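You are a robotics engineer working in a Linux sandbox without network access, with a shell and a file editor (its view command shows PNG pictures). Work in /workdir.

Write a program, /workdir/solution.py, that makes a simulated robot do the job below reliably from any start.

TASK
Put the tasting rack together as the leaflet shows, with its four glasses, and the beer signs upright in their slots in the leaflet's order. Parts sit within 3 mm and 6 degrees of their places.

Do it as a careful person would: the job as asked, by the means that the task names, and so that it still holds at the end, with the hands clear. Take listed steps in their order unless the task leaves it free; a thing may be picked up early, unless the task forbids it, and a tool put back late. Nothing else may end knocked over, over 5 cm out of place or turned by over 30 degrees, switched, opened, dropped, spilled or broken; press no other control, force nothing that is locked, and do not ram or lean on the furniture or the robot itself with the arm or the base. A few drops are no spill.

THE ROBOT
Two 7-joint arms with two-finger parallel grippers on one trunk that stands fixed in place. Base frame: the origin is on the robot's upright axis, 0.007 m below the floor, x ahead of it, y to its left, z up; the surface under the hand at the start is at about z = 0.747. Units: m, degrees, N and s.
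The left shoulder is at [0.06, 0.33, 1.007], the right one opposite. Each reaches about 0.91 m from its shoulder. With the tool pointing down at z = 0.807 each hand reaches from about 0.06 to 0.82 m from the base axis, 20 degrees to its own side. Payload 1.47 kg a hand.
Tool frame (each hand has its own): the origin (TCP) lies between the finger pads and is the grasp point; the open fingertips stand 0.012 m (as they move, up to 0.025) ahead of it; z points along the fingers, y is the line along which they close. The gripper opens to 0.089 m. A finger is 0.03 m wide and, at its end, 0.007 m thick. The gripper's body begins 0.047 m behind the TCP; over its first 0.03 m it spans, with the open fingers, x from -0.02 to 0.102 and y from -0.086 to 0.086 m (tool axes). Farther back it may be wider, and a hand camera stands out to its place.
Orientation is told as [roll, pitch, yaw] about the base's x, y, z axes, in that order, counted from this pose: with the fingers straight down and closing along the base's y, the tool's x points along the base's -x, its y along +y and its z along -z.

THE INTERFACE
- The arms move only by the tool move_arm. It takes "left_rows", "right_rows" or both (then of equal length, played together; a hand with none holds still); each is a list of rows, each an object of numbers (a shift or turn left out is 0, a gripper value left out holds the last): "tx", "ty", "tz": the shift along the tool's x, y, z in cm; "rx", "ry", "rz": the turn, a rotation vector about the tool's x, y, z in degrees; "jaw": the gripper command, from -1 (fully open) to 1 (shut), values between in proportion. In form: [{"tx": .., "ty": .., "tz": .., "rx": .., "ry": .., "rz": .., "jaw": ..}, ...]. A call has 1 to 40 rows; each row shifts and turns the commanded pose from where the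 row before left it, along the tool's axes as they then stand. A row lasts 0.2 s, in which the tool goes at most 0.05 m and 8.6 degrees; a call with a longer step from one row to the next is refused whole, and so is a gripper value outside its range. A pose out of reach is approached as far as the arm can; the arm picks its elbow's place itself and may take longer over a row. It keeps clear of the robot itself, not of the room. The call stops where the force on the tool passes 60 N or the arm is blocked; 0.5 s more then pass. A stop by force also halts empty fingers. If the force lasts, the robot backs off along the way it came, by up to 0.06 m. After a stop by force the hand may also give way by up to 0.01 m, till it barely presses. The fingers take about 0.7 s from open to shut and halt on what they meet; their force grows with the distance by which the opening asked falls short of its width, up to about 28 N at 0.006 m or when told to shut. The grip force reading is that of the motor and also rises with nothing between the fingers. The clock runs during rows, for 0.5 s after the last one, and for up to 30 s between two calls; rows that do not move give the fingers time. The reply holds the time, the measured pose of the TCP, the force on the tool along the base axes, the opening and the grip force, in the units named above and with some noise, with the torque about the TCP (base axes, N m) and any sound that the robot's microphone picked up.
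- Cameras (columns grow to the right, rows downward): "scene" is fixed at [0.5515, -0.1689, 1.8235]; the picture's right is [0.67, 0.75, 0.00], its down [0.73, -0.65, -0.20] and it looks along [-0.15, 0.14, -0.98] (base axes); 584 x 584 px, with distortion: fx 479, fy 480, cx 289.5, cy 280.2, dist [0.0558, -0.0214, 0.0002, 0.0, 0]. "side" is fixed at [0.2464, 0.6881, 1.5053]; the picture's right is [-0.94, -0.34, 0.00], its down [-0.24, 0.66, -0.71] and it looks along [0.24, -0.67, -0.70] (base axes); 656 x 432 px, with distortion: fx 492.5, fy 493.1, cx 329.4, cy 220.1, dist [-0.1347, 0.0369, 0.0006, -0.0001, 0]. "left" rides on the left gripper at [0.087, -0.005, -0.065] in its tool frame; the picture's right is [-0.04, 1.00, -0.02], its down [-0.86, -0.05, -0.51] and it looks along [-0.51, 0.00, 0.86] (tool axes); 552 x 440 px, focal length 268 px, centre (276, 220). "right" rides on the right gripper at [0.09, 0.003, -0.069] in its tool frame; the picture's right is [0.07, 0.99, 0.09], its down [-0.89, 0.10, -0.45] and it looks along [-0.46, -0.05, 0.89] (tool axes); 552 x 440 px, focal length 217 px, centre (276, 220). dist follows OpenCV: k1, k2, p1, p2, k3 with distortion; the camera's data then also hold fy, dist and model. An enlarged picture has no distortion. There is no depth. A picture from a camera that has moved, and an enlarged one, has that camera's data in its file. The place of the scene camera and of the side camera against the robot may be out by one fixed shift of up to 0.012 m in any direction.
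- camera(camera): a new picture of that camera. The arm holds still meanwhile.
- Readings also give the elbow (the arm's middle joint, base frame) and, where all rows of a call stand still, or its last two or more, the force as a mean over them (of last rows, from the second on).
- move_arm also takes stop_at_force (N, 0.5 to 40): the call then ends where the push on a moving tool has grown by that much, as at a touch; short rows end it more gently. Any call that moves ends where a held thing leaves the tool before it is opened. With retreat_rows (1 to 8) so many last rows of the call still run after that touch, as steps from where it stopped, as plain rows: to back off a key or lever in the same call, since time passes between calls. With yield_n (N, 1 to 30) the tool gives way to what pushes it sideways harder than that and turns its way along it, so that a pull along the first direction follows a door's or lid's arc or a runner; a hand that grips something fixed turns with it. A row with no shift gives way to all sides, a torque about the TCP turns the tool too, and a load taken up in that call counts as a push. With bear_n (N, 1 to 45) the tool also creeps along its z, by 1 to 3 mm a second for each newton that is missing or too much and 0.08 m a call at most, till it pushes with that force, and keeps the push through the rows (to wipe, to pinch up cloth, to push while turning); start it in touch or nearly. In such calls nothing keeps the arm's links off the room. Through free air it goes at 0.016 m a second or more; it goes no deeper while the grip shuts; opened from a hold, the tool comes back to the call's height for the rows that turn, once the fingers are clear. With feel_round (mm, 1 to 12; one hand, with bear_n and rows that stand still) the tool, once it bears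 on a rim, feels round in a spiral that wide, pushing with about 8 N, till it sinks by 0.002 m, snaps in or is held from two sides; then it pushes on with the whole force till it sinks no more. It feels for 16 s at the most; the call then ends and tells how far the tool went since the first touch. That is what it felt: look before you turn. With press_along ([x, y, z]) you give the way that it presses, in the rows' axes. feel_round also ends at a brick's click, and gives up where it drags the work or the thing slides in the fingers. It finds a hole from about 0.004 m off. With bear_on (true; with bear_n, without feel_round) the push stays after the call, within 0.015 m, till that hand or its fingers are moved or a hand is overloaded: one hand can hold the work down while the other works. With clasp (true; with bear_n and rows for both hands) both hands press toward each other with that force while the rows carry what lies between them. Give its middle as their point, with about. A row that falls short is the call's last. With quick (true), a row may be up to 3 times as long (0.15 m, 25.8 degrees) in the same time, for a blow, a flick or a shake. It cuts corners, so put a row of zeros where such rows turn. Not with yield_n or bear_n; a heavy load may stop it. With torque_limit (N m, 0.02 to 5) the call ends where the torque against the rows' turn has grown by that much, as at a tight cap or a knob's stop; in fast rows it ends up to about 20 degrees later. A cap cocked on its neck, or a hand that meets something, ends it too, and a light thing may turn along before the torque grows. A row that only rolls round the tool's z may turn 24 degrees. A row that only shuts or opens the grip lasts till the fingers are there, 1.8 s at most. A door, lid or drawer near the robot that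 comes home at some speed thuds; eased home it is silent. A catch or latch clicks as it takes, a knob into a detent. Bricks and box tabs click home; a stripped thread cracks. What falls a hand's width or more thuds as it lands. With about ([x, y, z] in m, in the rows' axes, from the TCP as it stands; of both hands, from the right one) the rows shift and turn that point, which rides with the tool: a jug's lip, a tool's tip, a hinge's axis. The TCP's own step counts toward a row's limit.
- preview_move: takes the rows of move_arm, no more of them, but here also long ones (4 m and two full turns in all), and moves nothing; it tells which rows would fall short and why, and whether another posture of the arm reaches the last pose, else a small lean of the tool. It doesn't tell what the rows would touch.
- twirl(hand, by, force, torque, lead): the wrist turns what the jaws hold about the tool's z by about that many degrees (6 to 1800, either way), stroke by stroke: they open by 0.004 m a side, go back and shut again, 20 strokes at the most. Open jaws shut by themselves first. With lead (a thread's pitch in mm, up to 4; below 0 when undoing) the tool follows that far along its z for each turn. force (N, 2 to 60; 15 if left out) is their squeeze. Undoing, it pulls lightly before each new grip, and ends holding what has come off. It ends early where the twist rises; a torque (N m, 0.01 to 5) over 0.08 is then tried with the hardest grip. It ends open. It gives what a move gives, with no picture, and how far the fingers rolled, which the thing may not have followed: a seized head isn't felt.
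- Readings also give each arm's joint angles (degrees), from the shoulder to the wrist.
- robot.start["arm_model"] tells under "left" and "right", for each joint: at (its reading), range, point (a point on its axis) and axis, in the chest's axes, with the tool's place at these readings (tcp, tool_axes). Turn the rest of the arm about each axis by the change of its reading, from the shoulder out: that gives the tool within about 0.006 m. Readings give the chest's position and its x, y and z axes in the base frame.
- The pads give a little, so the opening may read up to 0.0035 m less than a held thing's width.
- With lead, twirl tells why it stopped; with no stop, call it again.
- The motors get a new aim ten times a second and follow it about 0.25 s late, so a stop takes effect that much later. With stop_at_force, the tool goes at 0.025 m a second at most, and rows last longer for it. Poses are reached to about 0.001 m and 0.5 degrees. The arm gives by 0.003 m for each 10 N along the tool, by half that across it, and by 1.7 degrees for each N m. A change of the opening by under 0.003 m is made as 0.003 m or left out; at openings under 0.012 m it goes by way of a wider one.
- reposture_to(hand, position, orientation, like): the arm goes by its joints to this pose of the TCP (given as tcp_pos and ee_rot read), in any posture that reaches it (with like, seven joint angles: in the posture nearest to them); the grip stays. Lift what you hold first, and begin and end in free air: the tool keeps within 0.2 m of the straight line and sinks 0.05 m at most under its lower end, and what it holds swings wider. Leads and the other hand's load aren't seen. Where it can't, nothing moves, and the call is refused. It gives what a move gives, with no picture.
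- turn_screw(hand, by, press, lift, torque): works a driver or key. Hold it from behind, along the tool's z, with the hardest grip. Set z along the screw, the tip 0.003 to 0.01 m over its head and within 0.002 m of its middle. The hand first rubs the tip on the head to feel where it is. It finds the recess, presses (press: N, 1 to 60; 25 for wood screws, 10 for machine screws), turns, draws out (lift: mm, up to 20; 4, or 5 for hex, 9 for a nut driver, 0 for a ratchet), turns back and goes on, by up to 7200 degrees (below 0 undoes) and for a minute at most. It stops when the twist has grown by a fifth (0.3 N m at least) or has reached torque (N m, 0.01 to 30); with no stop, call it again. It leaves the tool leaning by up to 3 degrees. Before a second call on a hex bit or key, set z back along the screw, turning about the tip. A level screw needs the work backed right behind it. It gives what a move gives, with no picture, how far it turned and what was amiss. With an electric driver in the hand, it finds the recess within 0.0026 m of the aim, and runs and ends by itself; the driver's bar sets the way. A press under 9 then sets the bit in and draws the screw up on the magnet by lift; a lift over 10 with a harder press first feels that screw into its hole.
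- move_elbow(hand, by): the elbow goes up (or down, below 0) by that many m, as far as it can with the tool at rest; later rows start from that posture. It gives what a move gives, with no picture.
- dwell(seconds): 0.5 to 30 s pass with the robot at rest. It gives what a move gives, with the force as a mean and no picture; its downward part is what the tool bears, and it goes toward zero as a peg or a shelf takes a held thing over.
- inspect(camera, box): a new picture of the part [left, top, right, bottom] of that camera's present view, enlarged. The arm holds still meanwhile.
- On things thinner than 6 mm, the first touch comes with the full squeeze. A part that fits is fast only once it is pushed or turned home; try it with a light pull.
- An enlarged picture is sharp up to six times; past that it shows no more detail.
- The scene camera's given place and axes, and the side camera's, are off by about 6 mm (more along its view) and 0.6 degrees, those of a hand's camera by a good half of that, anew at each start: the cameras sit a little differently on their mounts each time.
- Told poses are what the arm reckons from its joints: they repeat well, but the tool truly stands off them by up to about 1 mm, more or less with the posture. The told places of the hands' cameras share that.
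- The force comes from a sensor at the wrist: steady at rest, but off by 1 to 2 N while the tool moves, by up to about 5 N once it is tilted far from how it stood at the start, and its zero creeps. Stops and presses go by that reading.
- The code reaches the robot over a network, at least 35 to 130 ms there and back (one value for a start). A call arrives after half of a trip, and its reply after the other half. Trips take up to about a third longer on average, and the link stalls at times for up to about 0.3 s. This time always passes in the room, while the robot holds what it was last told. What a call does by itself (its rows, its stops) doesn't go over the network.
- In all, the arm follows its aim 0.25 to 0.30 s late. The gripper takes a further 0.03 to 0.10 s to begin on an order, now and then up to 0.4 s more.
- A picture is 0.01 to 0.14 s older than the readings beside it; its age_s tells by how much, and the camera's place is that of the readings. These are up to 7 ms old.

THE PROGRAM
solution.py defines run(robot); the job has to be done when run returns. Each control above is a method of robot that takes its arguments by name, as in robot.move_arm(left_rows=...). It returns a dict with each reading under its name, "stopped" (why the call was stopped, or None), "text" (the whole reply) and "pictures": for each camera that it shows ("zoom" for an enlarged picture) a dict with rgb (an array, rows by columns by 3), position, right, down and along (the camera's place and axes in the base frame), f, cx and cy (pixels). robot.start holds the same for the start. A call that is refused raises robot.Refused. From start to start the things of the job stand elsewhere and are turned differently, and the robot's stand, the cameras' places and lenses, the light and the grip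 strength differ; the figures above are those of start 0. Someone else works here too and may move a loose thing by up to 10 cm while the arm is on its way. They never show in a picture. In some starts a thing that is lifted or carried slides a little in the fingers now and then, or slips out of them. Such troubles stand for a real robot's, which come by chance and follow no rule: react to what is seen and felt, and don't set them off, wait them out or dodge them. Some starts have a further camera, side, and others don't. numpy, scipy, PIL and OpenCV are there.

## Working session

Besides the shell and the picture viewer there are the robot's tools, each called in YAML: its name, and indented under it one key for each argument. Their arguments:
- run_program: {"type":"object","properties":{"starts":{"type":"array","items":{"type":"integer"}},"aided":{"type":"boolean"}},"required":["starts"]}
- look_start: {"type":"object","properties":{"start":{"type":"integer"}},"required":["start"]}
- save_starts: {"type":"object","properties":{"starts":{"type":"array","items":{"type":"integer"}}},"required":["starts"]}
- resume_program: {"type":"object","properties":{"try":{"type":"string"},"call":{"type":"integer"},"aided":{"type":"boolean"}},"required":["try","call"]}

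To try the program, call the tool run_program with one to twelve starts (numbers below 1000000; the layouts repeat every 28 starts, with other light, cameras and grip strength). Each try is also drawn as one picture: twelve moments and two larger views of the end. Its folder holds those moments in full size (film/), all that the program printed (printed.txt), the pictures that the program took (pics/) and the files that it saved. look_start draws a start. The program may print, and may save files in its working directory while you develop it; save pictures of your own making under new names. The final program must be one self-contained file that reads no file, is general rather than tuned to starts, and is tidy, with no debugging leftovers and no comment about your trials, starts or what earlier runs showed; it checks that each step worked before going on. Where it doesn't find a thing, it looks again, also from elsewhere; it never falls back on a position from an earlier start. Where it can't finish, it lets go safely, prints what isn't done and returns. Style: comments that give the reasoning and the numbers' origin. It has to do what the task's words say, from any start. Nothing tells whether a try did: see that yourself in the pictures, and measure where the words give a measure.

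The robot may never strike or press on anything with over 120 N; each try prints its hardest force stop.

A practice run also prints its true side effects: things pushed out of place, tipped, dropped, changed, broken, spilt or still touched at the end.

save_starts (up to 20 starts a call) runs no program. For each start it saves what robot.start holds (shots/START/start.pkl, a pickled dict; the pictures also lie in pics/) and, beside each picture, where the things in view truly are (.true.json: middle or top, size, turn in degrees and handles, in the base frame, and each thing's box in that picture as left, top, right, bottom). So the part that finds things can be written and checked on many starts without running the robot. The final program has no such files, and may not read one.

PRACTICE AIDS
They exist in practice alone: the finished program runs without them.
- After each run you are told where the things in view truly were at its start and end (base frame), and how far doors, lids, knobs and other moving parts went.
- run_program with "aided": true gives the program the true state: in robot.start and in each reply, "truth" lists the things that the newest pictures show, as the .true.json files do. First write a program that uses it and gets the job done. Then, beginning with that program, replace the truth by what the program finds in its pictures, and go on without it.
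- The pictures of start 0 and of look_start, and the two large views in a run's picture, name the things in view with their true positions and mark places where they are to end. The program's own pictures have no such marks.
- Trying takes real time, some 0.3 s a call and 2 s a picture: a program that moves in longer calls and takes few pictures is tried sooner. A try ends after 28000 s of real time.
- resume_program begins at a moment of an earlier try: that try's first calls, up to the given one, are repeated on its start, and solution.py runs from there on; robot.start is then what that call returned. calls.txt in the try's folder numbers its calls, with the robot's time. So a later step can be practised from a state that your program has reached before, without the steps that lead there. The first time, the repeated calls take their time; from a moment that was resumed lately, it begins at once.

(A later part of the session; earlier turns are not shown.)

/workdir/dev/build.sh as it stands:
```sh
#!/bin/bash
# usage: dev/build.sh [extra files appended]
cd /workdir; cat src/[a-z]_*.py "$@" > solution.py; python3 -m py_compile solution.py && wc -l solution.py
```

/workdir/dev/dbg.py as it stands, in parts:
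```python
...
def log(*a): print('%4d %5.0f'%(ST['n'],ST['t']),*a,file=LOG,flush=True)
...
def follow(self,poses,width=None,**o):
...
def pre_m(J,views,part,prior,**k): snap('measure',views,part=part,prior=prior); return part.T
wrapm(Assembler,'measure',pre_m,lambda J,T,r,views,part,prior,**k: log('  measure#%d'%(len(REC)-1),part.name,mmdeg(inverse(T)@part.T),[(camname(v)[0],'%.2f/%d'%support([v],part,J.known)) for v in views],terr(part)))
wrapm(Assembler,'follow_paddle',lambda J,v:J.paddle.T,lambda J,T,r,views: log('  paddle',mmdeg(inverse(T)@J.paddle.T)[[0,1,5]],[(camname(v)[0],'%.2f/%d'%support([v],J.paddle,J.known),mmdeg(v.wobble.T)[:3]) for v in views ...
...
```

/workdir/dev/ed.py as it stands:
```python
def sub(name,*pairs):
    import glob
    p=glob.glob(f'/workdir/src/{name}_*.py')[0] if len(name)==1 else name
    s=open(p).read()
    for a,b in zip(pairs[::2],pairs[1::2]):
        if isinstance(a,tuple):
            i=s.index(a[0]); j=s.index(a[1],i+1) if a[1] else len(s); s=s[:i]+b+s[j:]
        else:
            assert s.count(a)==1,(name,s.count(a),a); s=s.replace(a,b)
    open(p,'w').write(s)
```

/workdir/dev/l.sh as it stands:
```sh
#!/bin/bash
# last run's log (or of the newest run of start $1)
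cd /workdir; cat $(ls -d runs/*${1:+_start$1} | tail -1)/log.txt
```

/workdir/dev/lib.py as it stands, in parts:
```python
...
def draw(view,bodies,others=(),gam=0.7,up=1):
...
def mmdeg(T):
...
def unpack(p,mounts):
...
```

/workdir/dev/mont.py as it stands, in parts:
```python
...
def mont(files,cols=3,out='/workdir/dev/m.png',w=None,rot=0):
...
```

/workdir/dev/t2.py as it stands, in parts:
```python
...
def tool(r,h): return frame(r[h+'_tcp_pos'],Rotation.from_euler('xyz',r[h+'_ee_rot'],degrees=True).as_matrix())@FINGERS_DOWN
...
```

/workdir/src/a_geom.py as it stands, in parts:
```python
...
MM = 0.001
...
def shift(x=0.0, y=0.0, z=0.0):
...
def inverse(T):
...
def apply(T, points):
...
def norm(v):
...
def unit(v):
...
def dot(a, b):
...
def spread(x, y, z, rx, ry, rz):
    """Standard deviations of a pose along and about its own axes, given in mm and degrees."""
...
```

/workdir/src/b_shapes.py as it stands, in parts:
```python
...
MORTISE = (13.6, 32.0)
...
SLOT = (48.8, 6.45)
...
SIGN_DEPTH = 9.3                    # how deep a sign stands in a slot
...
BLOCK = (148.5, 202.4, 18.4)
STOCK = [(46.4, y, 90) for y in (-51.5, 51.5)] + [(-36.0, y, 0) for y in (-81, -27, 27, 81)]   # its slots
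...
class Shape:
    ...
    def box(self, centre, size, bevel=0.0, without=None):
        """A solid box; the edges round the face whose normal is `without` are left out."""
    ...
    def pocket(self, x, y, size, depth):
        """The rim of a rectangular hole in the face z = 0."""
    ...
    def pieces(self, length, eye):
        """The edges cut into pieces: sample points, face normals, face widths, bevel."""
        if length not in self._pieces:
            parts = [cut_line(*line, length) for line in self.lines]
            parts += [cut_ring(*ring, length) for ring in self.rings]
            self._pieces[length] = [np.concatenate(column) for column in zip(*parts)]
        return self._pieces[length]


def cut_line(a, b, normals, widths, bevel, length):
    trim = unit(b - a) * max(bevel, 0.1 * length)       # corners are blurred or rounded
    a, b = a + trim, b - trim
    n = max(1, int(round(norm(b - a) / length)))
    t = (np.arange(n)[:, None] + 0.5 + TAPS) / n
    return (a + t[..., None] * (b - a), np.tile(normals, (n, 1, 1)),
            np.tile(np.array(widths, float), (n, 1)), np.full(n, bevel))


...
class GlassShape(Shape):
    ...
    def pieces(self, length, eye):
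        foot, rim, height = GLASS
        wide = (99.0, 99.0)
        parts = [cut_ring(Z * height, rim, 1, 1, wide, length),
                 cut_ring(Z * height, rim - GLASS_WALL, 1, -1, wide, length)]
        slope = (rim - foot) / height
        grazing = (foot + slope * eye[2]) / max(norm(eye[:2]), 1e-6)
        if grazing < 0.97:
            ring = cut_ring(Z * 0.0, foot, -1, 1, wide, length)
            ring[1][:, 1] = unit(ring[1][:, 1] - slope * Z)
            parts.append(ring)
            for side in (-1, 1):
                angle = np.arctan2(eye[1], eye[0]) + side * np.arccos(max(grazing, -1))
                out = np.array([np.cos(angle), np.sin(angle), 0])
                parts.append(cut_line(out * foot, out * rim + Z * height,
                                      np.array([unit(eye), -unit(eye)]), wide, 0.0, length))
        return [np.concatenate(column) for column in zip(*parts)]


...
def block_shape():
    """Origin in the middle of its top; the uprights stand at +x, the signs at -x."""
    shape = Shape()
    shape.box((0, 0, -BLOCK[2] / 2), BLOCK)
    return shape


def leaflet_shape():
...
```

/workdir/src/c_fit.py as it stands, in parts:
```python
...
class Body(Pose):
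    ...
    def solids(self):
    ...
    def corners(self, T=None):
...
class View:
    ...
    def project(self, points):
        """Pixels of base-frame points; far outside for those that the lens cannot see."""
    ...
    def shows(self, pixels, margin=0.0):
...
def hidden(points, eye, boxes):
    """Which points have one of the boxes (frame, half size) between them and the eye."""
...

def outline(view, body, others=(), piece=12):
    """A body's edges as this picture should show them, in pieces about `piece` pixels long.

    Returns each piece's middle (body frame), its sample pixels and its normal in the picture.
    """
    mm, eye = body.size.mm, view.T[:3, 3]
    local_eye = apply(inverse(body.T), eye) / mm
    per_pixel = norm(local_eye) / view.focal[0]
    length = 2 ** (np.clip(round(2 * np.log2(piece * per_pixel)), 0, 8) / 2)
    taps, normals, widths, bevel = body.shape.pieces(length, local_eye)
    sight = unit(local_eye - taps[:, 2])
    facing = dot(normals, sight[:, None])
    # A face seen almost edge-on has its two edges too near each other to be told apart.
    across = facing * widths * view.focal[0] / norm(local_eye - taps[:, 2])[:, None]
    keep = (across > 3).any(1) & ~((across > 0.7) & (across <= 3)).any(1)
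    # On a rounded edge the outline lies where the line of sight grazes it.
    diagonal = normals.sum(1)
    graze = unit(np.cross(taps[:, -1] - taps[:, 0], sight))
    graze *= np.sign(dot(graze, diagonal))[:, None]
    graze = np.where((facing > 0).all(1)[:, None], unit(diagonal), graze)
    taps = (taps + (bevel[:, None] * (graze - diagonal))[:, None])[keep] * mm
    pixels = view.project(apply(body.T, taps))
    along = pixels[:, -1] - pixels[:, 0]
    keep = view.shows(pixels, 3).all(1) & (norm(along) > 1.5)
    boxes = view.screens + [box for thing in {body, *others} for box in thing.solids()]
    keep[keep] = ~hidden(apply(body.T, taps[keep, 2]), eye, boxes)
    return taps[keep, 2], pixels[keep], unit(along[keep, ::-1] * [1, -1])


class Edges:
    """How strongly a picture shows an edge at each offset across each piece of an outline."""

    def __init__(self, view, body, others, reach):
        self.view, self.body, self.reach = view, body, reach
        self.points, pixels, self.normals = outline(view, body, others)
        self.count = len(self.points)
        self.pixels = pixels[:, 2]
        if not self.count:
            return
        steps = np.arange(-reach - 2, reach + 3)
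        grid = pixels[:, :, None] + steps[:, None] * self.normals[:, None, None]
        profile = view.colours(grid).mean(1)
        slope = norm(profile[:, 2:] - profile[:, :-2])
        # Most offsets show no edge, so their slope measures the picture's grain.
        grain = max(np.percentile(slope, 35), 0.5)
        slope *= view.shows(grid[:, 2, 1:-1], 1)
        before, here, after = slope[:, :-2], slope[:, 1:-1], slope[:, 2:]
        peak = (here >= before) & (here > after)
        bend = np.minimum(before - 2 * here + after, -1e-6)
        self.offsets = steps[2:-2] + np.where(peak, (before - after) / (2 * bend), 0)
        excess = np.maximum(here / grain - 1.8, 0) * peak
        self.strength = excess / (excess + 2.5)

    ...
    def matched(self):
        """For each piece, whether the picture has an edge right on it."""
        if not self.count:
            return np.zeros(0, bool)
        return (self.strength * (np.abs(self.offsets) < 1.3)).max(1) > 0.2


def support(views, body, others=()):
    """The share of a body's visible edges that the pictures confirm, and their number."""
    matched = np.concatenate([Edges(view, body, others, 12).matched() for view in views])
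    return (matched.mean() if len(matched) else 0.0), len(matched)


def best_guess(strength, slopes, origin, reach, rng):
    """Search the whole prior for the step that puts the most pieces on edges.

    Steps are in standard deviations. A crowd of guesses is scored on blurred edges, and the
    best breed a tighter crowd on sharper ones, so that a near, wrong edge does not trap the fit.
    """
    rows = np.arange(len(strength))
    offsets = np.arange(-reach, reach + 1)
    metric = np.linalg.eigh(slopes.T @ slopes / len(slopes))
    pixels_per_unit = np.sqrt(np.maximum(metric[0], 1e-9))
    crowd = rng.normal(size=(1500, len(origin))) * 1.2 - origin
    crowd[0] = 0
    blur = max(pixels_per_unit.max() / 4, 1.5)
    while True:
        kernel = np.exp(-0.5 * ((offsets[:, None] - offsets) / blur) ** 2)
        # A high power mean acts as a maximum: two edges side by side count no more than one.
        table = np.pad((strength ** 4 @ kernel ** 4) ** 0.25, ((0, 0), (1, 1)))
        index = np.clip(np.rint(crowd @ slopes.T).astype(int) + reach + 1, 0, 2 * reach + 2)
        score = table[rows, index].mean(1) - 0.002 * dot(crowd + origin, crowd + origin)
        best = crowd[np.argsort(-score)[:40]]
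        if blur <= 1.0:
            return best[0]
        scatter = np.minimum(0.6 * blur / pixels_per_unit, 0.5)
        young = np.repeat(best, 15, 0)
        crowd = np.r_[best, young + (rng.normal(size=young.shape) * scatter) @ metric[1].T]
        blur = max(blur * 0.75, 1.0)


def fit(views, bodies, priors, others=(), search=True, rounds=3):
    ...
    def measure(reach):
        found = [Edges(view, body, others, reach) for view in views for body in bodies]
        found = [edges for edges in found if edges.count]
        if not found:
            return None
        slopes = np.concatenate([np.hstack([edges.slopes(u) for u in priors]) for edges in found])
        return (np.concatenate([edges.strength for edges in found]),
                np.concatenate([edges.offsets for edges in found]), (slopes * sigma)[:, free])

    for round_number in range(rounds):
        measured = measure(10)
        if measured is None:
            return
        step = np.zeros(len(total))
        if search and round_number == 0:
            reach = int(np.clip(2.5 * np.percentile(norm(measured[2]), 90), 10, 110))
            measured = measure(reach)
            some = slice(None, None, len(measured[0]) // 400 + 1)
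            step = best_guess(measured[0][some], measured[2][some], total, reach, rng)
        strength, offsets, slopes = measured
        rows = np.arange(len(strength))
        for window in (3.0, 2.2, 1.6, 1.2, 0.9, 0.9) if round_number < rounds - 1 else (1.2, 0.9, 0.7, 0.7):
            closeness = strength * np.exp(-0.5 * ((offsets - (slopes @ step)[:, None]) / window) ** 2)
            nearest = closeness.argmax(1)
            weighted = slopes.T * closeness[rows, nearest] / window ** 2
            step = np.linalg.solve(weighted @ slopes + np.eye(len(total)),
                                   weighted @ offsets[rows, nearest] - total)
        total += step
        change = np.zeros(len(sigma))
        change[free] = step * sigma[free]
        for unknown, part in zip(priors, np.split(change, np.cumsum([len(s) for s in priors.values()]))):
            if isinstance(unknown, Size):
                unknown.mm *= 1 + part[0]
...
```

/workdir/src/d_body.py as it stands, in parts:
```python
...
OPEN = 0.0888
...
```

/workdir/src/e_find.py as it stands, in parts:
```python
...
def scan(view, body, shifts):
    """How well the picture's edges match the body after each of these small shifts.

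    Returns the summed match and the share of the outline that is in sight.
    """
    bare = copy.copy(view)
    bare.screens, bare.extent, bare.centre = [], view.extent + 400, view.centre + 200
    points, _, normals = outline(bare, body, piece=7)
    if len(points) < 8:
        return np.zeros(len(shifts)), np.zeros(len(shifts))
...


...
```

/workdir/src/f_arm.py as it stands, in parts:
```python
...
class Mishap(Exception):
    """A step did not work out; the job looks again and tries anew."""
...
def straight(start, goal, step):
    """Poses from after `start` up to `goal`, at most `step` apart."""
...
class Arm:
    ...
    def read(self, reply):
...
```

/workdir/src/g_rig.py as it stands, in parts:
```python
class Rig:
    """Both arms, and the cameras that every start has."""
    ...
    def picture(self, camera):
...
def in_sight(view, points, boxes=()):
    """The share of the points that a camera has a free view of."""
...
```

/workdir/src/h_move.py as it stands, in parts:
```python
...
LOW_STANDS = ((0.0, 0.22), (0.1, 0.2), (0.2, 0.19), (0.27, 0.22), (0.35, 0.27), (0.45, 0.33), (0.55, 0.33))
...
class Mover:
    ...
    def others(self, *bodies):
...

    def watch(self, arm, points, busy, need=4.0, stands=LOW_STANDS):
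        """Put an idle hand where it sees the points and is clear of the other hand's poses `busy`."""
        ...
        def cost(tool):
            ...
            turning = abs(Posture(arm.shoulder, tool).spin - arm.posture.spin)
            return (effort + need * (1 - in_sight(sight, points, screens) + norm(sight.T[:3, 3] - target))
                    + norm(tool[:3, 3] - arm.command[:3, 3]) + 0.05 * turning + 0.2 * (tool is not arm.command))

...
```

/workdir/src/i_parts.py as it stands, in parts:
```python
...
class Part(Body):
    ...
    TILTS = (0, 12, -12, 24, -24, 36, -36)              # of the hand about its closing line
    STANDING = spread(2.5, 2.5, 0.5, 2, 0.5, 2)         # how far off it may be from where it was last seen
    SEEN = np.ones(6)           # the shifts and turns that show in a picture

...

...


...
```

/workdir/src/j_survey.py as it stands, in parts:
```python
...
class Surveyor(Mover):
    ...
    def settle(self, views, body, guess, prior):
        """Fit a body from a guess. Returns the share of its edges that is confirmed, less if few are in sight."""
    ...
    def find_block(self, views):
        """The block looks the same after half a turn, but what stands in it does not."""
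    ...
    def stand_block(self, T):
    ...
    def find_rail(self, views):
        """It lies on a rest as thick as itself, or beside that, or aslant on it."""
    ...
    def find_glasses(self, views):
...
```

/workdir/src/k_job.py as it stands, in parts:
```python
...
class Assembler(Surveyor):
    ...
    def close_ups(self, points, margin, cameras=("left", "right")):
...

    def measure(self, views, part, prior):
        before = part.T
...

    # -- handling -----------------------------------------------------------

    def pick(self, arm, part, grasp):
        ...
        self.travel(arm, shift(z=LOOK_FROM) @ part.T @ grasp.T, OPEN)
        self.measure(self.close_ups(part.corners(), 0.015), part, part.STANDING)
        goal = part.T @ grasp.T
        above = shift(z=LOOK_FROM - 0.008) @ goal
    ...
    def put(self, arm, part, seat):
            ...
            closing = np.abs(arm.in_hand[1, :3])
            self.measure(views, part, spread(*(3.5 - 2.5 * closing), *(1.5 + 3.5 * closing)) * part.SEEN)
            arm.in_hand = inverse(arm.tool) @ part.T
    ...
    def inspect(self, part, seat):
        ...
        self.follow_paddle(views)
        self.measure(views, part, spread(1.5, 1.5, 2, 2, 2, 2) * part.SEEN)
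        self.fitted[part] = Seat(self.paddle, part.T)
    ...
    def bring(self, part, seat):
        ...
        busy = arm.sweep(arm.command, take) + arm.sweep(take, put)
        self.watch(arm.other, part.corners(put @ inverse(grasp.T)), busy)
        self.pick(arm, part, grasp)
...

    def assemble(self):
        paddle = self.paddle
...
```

```bash
cd /workdir; dev/l.sh | cut -c1-200 | grep -v "^ *[0-9]* *[0-9]*     [lr] " | sed -n '/measure#15/,$p' | head -20; cat >> dev/lib.py <<'E'
class _R: Refused=Exception; start=pickle.load(open('/workdir/shots/0/start.pkl','rb'))
def bodies_of(J): return [J.leaflet,J.paddle,J.block,J.rest,J.rail,*J.uprights,*J.signs,*J.glasses]
def rundir(n): return sorted(glob.glob('/workdir/runs/%03d_*'%int(n) if '_' not in str(n) else '/workdir/runs/%03d_start%s'%(int(n.split('_')[0]),n.split('_')[1])))[0]
def recs(n): return pickle.load(open(rundir(n)+'/rec.pkl','rb'))
def restore(r):
    J=Assembler(_R); B=bodies_of(J); J.size.mm=r['size']; J.leaflet.size.mm=r['lsize']; J.table=r['table']; J.table_z=r['table_z']
    for b,T in zip(B,r['T']): b.T=T
    J.known=[b for b,k in zip(B,r['known']) if k]
    for c,T in r['mounts'].items(): J.rig.mounts[c].T=T
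    V=[unpack(dict(p,rgb=cv2.imdecode(p['rgb'],1)),J.rig.mounts) for p in r['views']]
    return J,V,(B[r['part']] if 'part' in r else None)
E
cat > dev/v.py <<'E'
exec(open('/workdir/dev/lib.py').read())
R=recs(sys.argv[1]); ims=[]
for i in map(int,sys.argv[2:]):
    J,V,p=restore(R[i]); T=p.T
    print(i,J.settle(V,p,p.T,R[i]['prior']),mmdeg(inverse(T)@p.T),[(v.cam,support([v],p,J.known)) for v in V])
    ims+=[draw(v,[p,J.paddle],J.known) for v in V]
mont(ims,cols=2)
E
python3 dev/v.py 12 14 -1
```

```text
  90   152   measure#15 sign [ 2.3  0.1  0.2 -0.1  0.3 -0.3] [('l', '0.75/44'), ('r', '0.86/42')] [-0.3  0.2  0.5]
  97   161   paddle [0.1 0.1 0.1] [('l', '0.96/83', array([ 0.1,  0. , -0.1])), ('r', '0.99/83', array([-0.1, -0.2,  0.4]))]
  97   161   measure#16 sign [ 0.3 -0.  -1.2 -0.6  0.2  0.1] [('l', '0.96/48'), ('r', '0.88/57')] [-0.7 -0.2 -0.8]
  97   161 SITS sign [ 0.3  0.3 -0.3 -0.6  0.5  0. ]
  97   161 PLAN sign ('1.82', 'right', 'w5', array([ 0.,  0., 43.]), array([ 0.,  0., -1.]))
 100   164   measure#17 sign [-1.1  0.7  0.7 -0.   0.1 -0.4] [('l', '0.48/33'), ('r', '0.94/70')] [0.1 1.  0.2]
 107   175   paddle [-0.2 -0.2  0. ] [('l', '0.94/81', array([ 0.1, -0.1, -0.1])), ('r', '0.97/38', array([-0.1, -0.1,  0.2]))]
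 107   175   measure#18 sign [ 0.2  0.8  0.1 -0.2 -0.  -0.2] [('l', '0.70/44'), ('r', '0.58/43')] [-0.7  0.9  0.3]
 114   184   paddle [ 0.1 -0.2 -0. ] [('l', '0.94/105', array([ 0. , -0.1, -0. ])), ('r', '0.88/89', array([-0. ,  0. ,  0.1]))]
 114   184   measure#19 sign [-1.  -0.6  0.9 -0.2  0.8 -0. ] [('l', '0.63/51'), ('r', '0.85/68')] [-0.9  1.5  1.4]
 114   184 SITS sign [-1.4  0.4  1.8 -0.5  0.7 -0.3]
 114   184 PLAN sign ('2.36', 'right', 'w5', array([ 0.,  0., 43.]), array([ 0.,  0., -1.]))
 117   188   measure#20 sign [-0.8  0.   0.8 -0.2 -0.  -0.4] [('r', '0.84/70')] [-0.1  0.9  0.3]
 125   202   paddle [-0.  -0.1  0. ] [('l', '0.97/30', array([-0.1,  0.1,  0. ])), ('r', '1.00/24', array([ 0.1, -0. ,  0.1]))]
 125   202 Traceback (most recent call last):
  File "solution.py", line 1702, in run
    J=Assembler(Spy(robot)); J.survey(); log([(round(a,2),round(float(b),2)) for a,b,_ in J.results]); J.assemble()
                                                                                                       ~~~~~~~~~~^^
  File "solution.py", line 1640, in assemble
    self.bring(sign, Seat(paddle, paddle.at(x, SLOT_Y)))
14 0.72 [-2.71  0.93  0.7  -0.01  0.15 -0.6 ] [('left', (np.float64(0.7083333333333334), 24)), ('right', (np.float64(0.7857142857142857), 70))]
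-1 0.4246575342465753 [ 0.75 -0.55  5.24 -0.23 -1.01 -4.14] [('left', (np.float64(0.4838709677419355), 31)), ('right', (np.float64(0.4444444444444444), 36))]
```

View /workdir/dev/m.png

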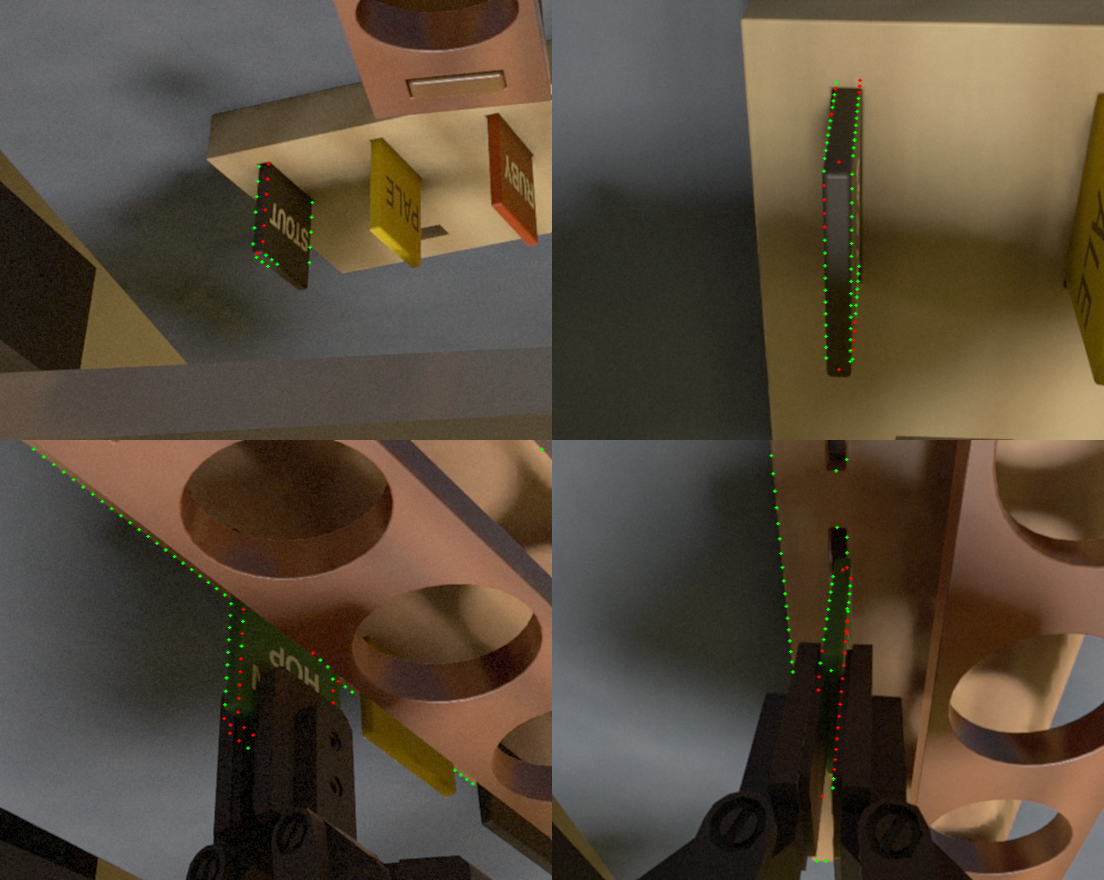

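```bash
cd /workdir && python3 - <<'E'
exec(open('/workdir/dev/ed.py').read())
sub('b','''sample points, face normals, face widths, bevel."""''','''sample points, face normals, face widths, bevel, the edge's number."""''',
'self._pieces[length] = [np.concatenate(column) for column in zip(*parts)]','self._pieces[length] = joined(parts)',
'        return [np.concatenate(column) for column in zip(*parts)]','        return joined(parts)',
'def cut_line(','''def joined(parts):
    numbers = np.repeat(np.arange(len(parts)), [len(part[0]) for part in parts])
    return [np.concatenate(column) for column in zip(*parts)] + [numbers]


def cut_line(''',
'''    shape.box((0, 0, -BLOCK[2] / 2), BLOCK)
''','''    shape.box((0, 0, -BLOCK[2] / 2), BLOCK)
    for x, y, degrees in STOCK:
        shape.pocket(x, y, MORTISE if degrees else SLOT, SIGN_DEPTH)
''')
sub('c','its sample pixels and its normal in the picture.','its sample pixels, its normal in the picture\n    and the number of pieces on its edge.',
'taps, normals, widths, bevel = body','taps, normals, widths, bevel, edge = body',
'''[keep] * mm
''','''[keep] * mm
    edge = edge[keep]
''',
'unit(along[keep, ::-1] * [1, -1])','unit(along[keep, ::-1] * [1, -1]), np.bincount(edge[keep])[edge[keep]]',
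'self.points, pixels, self.normals = outline','self.points, pixels, self.normals, fellows = outline',
'''        steps = np.arange(-reach - 2, reach + 3)
''','''        # Each piece has noise of its own (0.5 pixels), but a whole edge shares the shape's error
        # (0.1 mm) and the bias from blur (0.3 pixels): a long edge tells little more than a short one.
        per_mm = view.focal[0] * MM / norm(apply(body.T, self.points) - view.T[:3, 3])
        self.weight = 1 / (0.5 ** 2 + np.minimum(fellows, 10) * (0.3 ** 2 + (0.1 * per_mm) ** 2))
        steps = np.arange(-reach - 2, reach + 3)
''',
'def best_guess(strength, slopes,','def best_guess(strength, slopes, weight,',
'table[rows, index].mean(1) - 0.002 *','table[rows, index] @ weight / weight.sum() - 0.004 *',
'''        return (np.concatenate([edges.strength for edges in found]),
                np.concatenate([edges.offsets for edges in found]), (slopes * sigma)[:, free])
''','''        return [(slopes * sigma)[:, free]] + [np.concatenate([getattr(edges, name) for edges in found])
                                              for name in ("strength", "offsets", "weight")]
''',
('''            reach = int(np.clip(2.5''','''        rows = np.arange(len(strength))
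        for window'''),'''            reach = int(np.clip(2.5 * np.percentile(norm(measured[0]), 90), 10, 110))
            slopes, strength, _, weight = measured = measure(reach)
            some = slice(None, None, len(slopes) // 400 + 1)
            step = best_guess(strength[some], slopes[some], np.sqrt(weight[some]), total, reach, rng)
        slopes, strength, offsets, weight = measured
''','closeness[rows, nearest] / window ** 2','closeness[rows, nearest] * weight')
sub('e','points, _, normals = outline','points, _, normals, _ = outline')
E
cat > dev/t7.py <<'E'
exec(open('/workdir/dev/lib.py').read())
R=recs(sys.argv[1])
for i,r in enumerate(R):
    if r['tag']!='measure': continue
    J,V,p=restore(r); T=p.T; o=f'{i} {p.name:7s}'
    def terr():
        c=p.corners(); c=(c.min(0)+c.max(0))/2
        return min((np.round((c-t['centre'])/MM,1) for t in r['truth'] if t['name'].endswith(p.name)),key=norm)
    for pr in (spread(.5,.5,.5,.7,.7,.7),r['prior']):
        s=J.settle(V,p,T,pr); o+=f' | {s:.2f} {np.round(mmdeg(inverse(T)@p.T),1)} {terr()}'
    print(o)
E
python3 dev/t7.py 12
```

```text
5 upright | 0.71 [ 0.4 -0.   0.5  0.1  0.4 -0.1] [ 0.4 -0.3  0.1] | 0.68 [ 0.5 -0.1  0.4 -0.   0.2  0. ] [ 0.4 -0.4  0. ]
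6 upright | 0.76 [ 0.  -0.  -0.5  0.4  1.4  0.1] [ 0.4  0.4 -0.2] | 0.76 [-0.1  0.  -0.6  0.5  1.6  0.1] [ 0.3  0.4 -0.3]
7 upright | 0.85 [-0.5  0.5 -0.6  0.2  0.7 -0.7] [ 0.2  0.2 -0.8] | 0.79 [-0.6  0.7 -0.7  0.4  1.  -0.9] [ 0.1  0.3 -0.8]
8 upright | 0.84 [ 0.1  0.4 -0.8  0.  -0.8 -0.2] [-0.7 -0.4 -1.1] | 0.83 [ 0.1  0.4 -0.8  0.1 -0.7 -0.2] [-0.6 -0.4 -1.1]
9 upright | 0.76 [ 0.  -0.3  0.7  0.   0.8  0. ] [-0.1  0.1  0.3] | 0.77 [ 0.  -0.2  0.9  0.1  1.  -0. ] [-0.1  0.2  0.4]
10 upright | 0.75 [ 0.3 -0.3 -0.8 -0.3 -0.1 -0.2] [-0.9  0.2 -0.9] | 0.74 [ 0.2 -0.7 -1.  -0.7 -0.1 -0.5] [-1.1 -0.1 -1.1]
11 rail    | 0.91 [-0.1  0.6  1.3 -0.6  0.  -0. ] [-0.8 -0.2 -0.4] | 0.91 [-0.   0.6  1.3 -0.7  0.   0. ] [-0.8 -0.2 -0.3]
12 rail    | 0.89 [ 0.2 -0.6  0.   0.  -0.   0. ] [-0.9  0.3 -0.4] | 0.89 [ 0.2 -0.6  0.1  0.1 -0.   0. ] [-0.9  0.3 -0.4]
13 rail    | 0.91 [ 0.  -0.3 -0.   0.1  0.2 -0. ] [-1.3 -0.4 -0.6] | 0.91 [ 0.  -0.3 -0.   0.2  0.2 -0. ] [-1.3 -0.4 -0.6]
14 sign    | 0.49 [-0.4  0.2  0.3 -1.   0.5  0.1] [-0.9  0.1 -0.1] | 0.70 [-2.8  1.   0.5  0.1 -0.  -0.6] [-0.6  2.6  0. ]
15 sign    | 0.64 [ 0.9  0.4  0.8 -0.   0.5 -0.2] [0.1 1.5 1.2] | 0.72 [ 2.3  0.2  0.2 -0.3  0.1 -0.2] [-0.2  0.2  0.5]
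16 sign    | 0.80 [-0.2  0.1 -0.6 -0.4  0.5  0.1] [-0.6  0.2 -0.2] | 0.86 [ 0.4 -0.  -1.1 -0.5 -0.2  0.1] [-0.7 -0.2 -0.7]
17 sign    | 0.71 [-0.5  0.6  0.5 -0.2 -0.5 -0.3] [0.  0.5 0. ] | 0.79 [-2.9  0.9  0.5  0.3 -0.2 -0.5] [-0.   2.8  0. ]
18 sign    | 0.66 [ 0.3  0.8  0.1 -0.3  0.8 -0.2] [-0.8  0.7  0.3] | 0.64 [ 0.4  0.8  0.  -0.2 -0.8 -0.3] [-0.8  0.8  0.1]
19 sign    | 0.61 [-0.3 -0.5  0.2  0.2  0.1 -0.1] [-0.9  0.9  0.7] | 0.70 [-1.  -0.5  0.8 -0.1  0.8 -0.1] [-0.9  1.4  1.2]
20 sign    | 0.79 [-0.1  0.   0.1 -0.1 -0.4 -0.3] [-0.   0.2 -0.3] | 0.80 [-0.3 -0.   0.3 -0.2 -0.2 -0.4] [-0.1  0.4 -0.2]
21 sign    | 0.65 [ 0.4  0.9 -0.1 -0.   0.3 -0.5] [-1.1  0.8  0.1] | 0.65 [ 0.2  0.9 -1.   0.1  1.5 -0.4] [-1.1  0.7  0.2]
```

```bash
cd /workdir && cat dev/dims.py | head -40; python3 - <<'E'
exec(open('/workdir/dev/lib.py').read())
R=recs(12); ims=[]
for i in (16,10):
    J,V,p=restore(R[i]); J.settle(V,p,p.T,R[i]['prior'])
    for v in V:
        u=v.project(p.corners()); c=((u.min(0)+u.max(0))/2*3).astype(int); im=draw(v,[p,J.paddle],J.known,up=3,gam=.55)
        x=max(0,c[0]-380);y=max(0,c[1]-380); ims.append(im[y:y+760,x:x+760])
mont(ims,cols=2)
E
```

```text
# joint solve of poses and model dimensions (dev only)
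MAKERS={'paddle':lambda:paddle_shape(),'rail':lambda:rail_shape(),'upright':lambda:upright_shape(),'sign':lambda:sign_shape(),'block':lambda:block_shape(),'glass':lambda:GlassShape()}
def getd(n):
    return globals()[n] if isinstance(n,str) else globals()[n[0]][n[1]]
def setd(n,v):
    if isinstance(n,str): globals()[n]=v
    else:
        l=list(globals()[n[0]]); l[n[1]]=v; globals()[n[0]]=tuple(l)
def rebuild(bodies):
    for b in bodies: b.shape=MAKERS[b.name.split()[-1]]()
FSC=0.;DCX=0.;DCY=0.
def setcam(views):
    for v in views:
        if not hasattr(v,'f0'): v.f0=v.focal.copy(); v.c0=v.centre.copy()
        v.focal=v.f0*(1+FSC/100); v.centre=v.c0+[DCX,DCY]
def solve_dims(pairs,priors,names,iters=6,others=()):
    bodies={b for v,b in pairs}; views={v for v,b in pairs}
    priors={u:np.atleast_1d(s) for u,s in priors.items()}
    sigma=np.concatenate([*priors.values(),np.full(len(names),1.0)]); free=sigma>0
    occ=lambda v:[b for w,b in pairs if w is v]+list(others)
    for it in range(iters):
        setcam(views)
        E=[Edges(v,b,occ(v),10) for v,b in pairs]; E=[e for e in E if e.count]
        J=np.concatenate([np.hstack([e.slopes(u) for u in priors]) for e in E]); cols=[]
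        for n in names:
            v0=getd(n); setd(n,v0+1e-5); rebuild(bodies); setcam(views); c=[]
            for e in E:
                px=outline(e.view,e.body,occ(e.view))[1][:,2]
                c.append(dot(px-e.pixels,e.normals)/1e-5 if len(px)==e.count else np.zeros(e.count))
            cols.append(np.concatenate(c)); setd(n,v0)
        rebuild(bodies); setcam(views)
        J=(np.c_[(J,*cols)]*sigma)[:,free]
        S=np.concatenate([e.strength for e in E]); O=np.concatenate([e.offsets for e in E]); rows=np.arange(len(S))
        total=np.concatenate([six_of(u.T) if isinstance(u,Error) else 0*s for u,s in priors.items()]+[np.zeros(len(names))])[free]/sigma[free]
        step=np.zeros(len(total))
        for w in ((2.5,2,1.5,1.2) if it<iters-3 else (1.2,.9,.7)):
            c=S*np.exp(-.5*((O-(J@step)[:,None])/w)**2); k=c.argmax(1); W=J.T*c[rows,k]/w**2
            H=W@J+np.eye(len(total)); step=np.linalg.solve(H,W@O[rows,k]-total)
        ch=np.zeros(len(sigma)); ch[free]=step*sigma[free]
        sd=np.zeros(len(sigma)); sd[free]=np.sqrt(np.diag(np.linalg.inv(H)))*sigma[free]
```

View /workdir/dev/m.png

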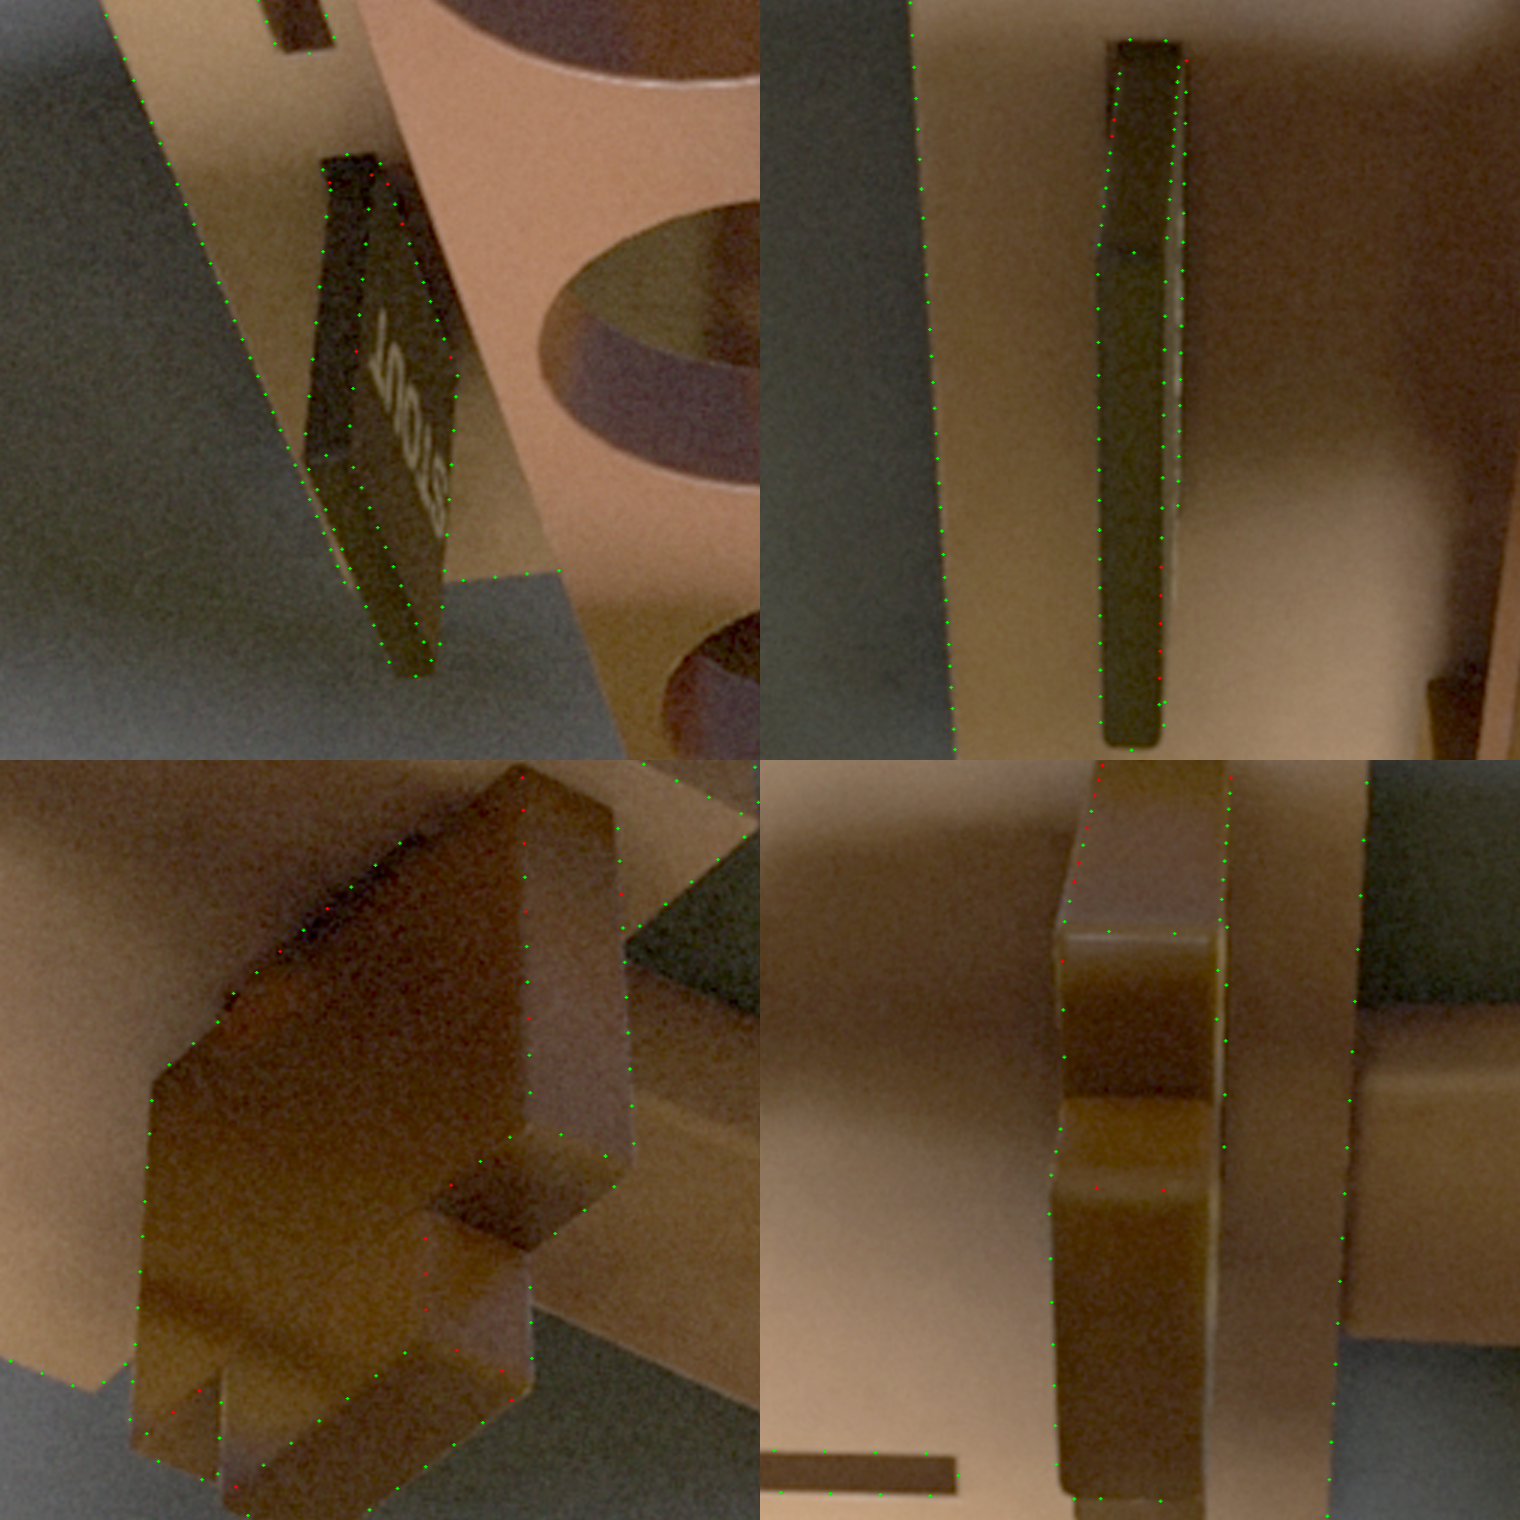

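```bash
cd /workdir && python3 - <<'E'
exec(open('/workdir/dev/ed.py').read())
sub('c',('def outline(','class Edges'),'''def outline(view, body, others=(), piece=12):
    """A body's edges as this picture should show them, in pieces about `piece` pixels long.

    Returns each piece's middle (body frame), its sample pixels, its normal in the picture,
    how many pixels off the true edge may lie, and the number of pieces on its edge.
    """
    mm, eye = body.size.mm, view.T[:3, 3]
    local_eye = apply(inverse(body.T), eye) / mm
    length = 2 ** (np.clip(round(2 * np.log2(piece * norm(local_eye) / view.focal[0])), 0, 8) / 2)
    taps, normals, widths, bevel, edge = body.shape.pieces(length, local_eye)
    sight, per_mm = unit(local_eye - taps[:, 2]), view.focal[0] / norm(local_eye - taps[:, 2])
    facing = dot(normals, sight[:, None])
    # A face seen almost edge-on has its two edges too near each other to be told apart.
    across = facing * widths * per_mm[:, None]
    keep = (across > 3).any(1) & ~((across > 0.7) & (across <= 3)).any(1)
    # A rounded edge shows where the line of sight grazes it, or else as a soft crease.
    diagonal, crease = normals.sum(1), (facing > 0).all(1)
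    graze = unit(np.cross(taps[:, -1] - taps[:, 0], sight))
    graze = np.where(crease[:, None], unit(diagonal), graze * np.sign(dot(graze, diagonal))[:, None])
    taps = (taps + (bevel[:, None] * (graze - diagonal))[:, None]) * mm
    doubt = np.hypot(0.3, (0.1 + 0.25 * bevel * crease) * per_mm)   # from blur, and from the shape's error
    pixels = view.project(apply(body.T, taps))
    along = pixels[:, -1] - pixels[:, 0]
    keep &= view.shows(pixels, 3).all(1) & (norm(along) > 1.5)
    boxes = view.screens + [box for thing in {body, *others} for box in thing.solids()]
    keep[keep] = ~hidden(apply(body.T, taps[keep, 2]), eye, boxes)
    return (taps[keep, 2], pixels[keep], unit(along[keep, ::-1] * [1, -1]), doubt[keep],
            np.bincount(edge[keep])[edge[keep]])


''',
'self.normals, fellows = outline','self.normals, self.doubt, fellows = outline',
('        if not self.count:\n            return\n        # Each piece','        steps = np.arange(-reach - 2'),'''        # Each piece has noise of its own (0.5 pixels), but the doubt is shared by a whole edge,
        # so that a long edge tells little more than a short one.
        self.weight = 1 / (0.5 ** 2 + np.minimum(fellows, 10) * self.doubt ** 2)
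        if not self.count:
            return
''',
'(np.abs(self.offsets) < 1.3)','(np.abs(self.offsets) < 0.9 + self.doubt[:, None])',
('    matched = np.concatenate([Edges','def best_guess'),'''    found = [Edges(view, body, others, 12) for view in views]
    count = sum(edges.count for edges in found)
    if not count:
        return 0.0, 0
    weight = np.sqrt(np.concatenate([edges.weight for edges in found]))
    return np.concatenate([edges.matched() for edges in found]) @ weight / weight.sum(), count


''')
sub('e','points, _, normals, _ = outline','points, _, normals, *_ = outline')
sub('h','''            return (effort + need * (1 - in_sight(sight, points, screens) + norm(sight.T[:3, 3] - target))
''','''            # The other hand's own camera looks along its pads, so a view across them adds the most.
            line = sight.T[:3, 3] - target
            view = 1 - in_sight(sight, points, screens) + norm(line) - across * abs(unit(line) @ busy[-1][:3, 1])
            return (effort + need * view
''','need=4.0, stands=LOW_STANDS','need=8.0, stands=LOW_STANDS, across=0.0')
sub('i','    STANDING = spread(2.5, 2.5, 0.5, 2, 0.5, 2)         # how far off it may be from where it was last seen\n',
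'    STANDING = spread(1, 1, 0.3, 3, 0.5, 2)             # how far off it may be from where it was last seen\n')
sub('k',('    def measure(','    # -- handling'),'''    def follow_block(self, views):
        if self.settle(views, self.block, self.block.T, spread(2, 2, 0.3, 0, 0, 1)) < 0.6:
            raise Mishap("the block is not where it was")
        self.stand_block(self.block.T)

    def measure(self, views, part, loose):
        """Fit a part right where it is expected; further off only if that fits clearly better."""
        expected = part.T
        results = [(self.settle(views, part, expected, prior * part.SEEN) - penalty, part.T)
                   for prior, penalty in ((np.minimum(loose, spread(0.6, 0.6, 0.5, 0.6, 0.6, 0.6)), 0.0), (loose, 0.08))]
        score, part.T = max(results, key=lambda result: result[0])
        self.scores = [result[0] for result in results]
        if score < 0.45:
            part.T = expected
            raise Mishap(f"the {part.name} is not where it should be")

''','''        self.measure(self.close_ups(part.corners(), 0.015), part, part.STANDING)
''','''        views = self.close_ups(part.corners(), 0.04)
        if part in self.stock:
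            self.follow_block(views)
        self.measure(views, part, part.STANDING)
''','spread(*(3.5 - 2.5 * closing), *(1.5 + 3.5 * closing)) * part.SEEN)','spread(*(4 - 3.4 * closing), *(0.8 + 5 * closing)))',
'spread(1.5, 1.5, 2, 2, 2, 2) * part.SEEN','spread(1.5, 1.5, 2, 2, 2, 2)',
'inverse(grasp.T)), busy)','inverse(grasp.T)), busy, across=0.5)',
'''    def assemble(self):''','''    def install(self, part, seat):
        for _ in range(3):
            try:
                return self.bring(part, seat)
            except Mishap as mishap:
                self.note(mishap)
                for arm in self.arms:
                    if arm.load and arm.width > 0.002:
                        raise
                    arm.load = None
                    arm.follow([arm.command] * 3, arm.width + 0.01)
                    if arm.tool[2, 3] < self.table_z + 0.18:
                        arm.follow(straight(arm.command, shift(z=0.1) @ arm.command, 0.02))
                    arm.follow([arm.command] * 3, OPEN)
                views = [self.rig.picture(camera) for camera in Rig.CAMERAS]
                self.known = self.others(part)
                found = (self.find_block(views) if part in self.stock else self.find_rail(views) if part is self.rail
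                         else self.find_glasses(views) if part in self.glasses else False)
                if not found:
                    raise

    def note(self, mishap):
        print(mishap)

    def assemble(self):''')
s=open('src/k_job.py').read(); i=s.index('    def assemble'); open('src/k_job.py','w').write(s[:i]+s[i:].replace('self.bring(','self.install('))
sub('dev/dbg.py',"for v in views],terr(part)))","for v in views],np.round(J.scores,2),terr(part)))\nwrapm(Assembler,'note',lambda J,m: log('MISHAP',m))")
E
dev/build.sh dev/dbg.py
```

```text
1762 solution.py
```

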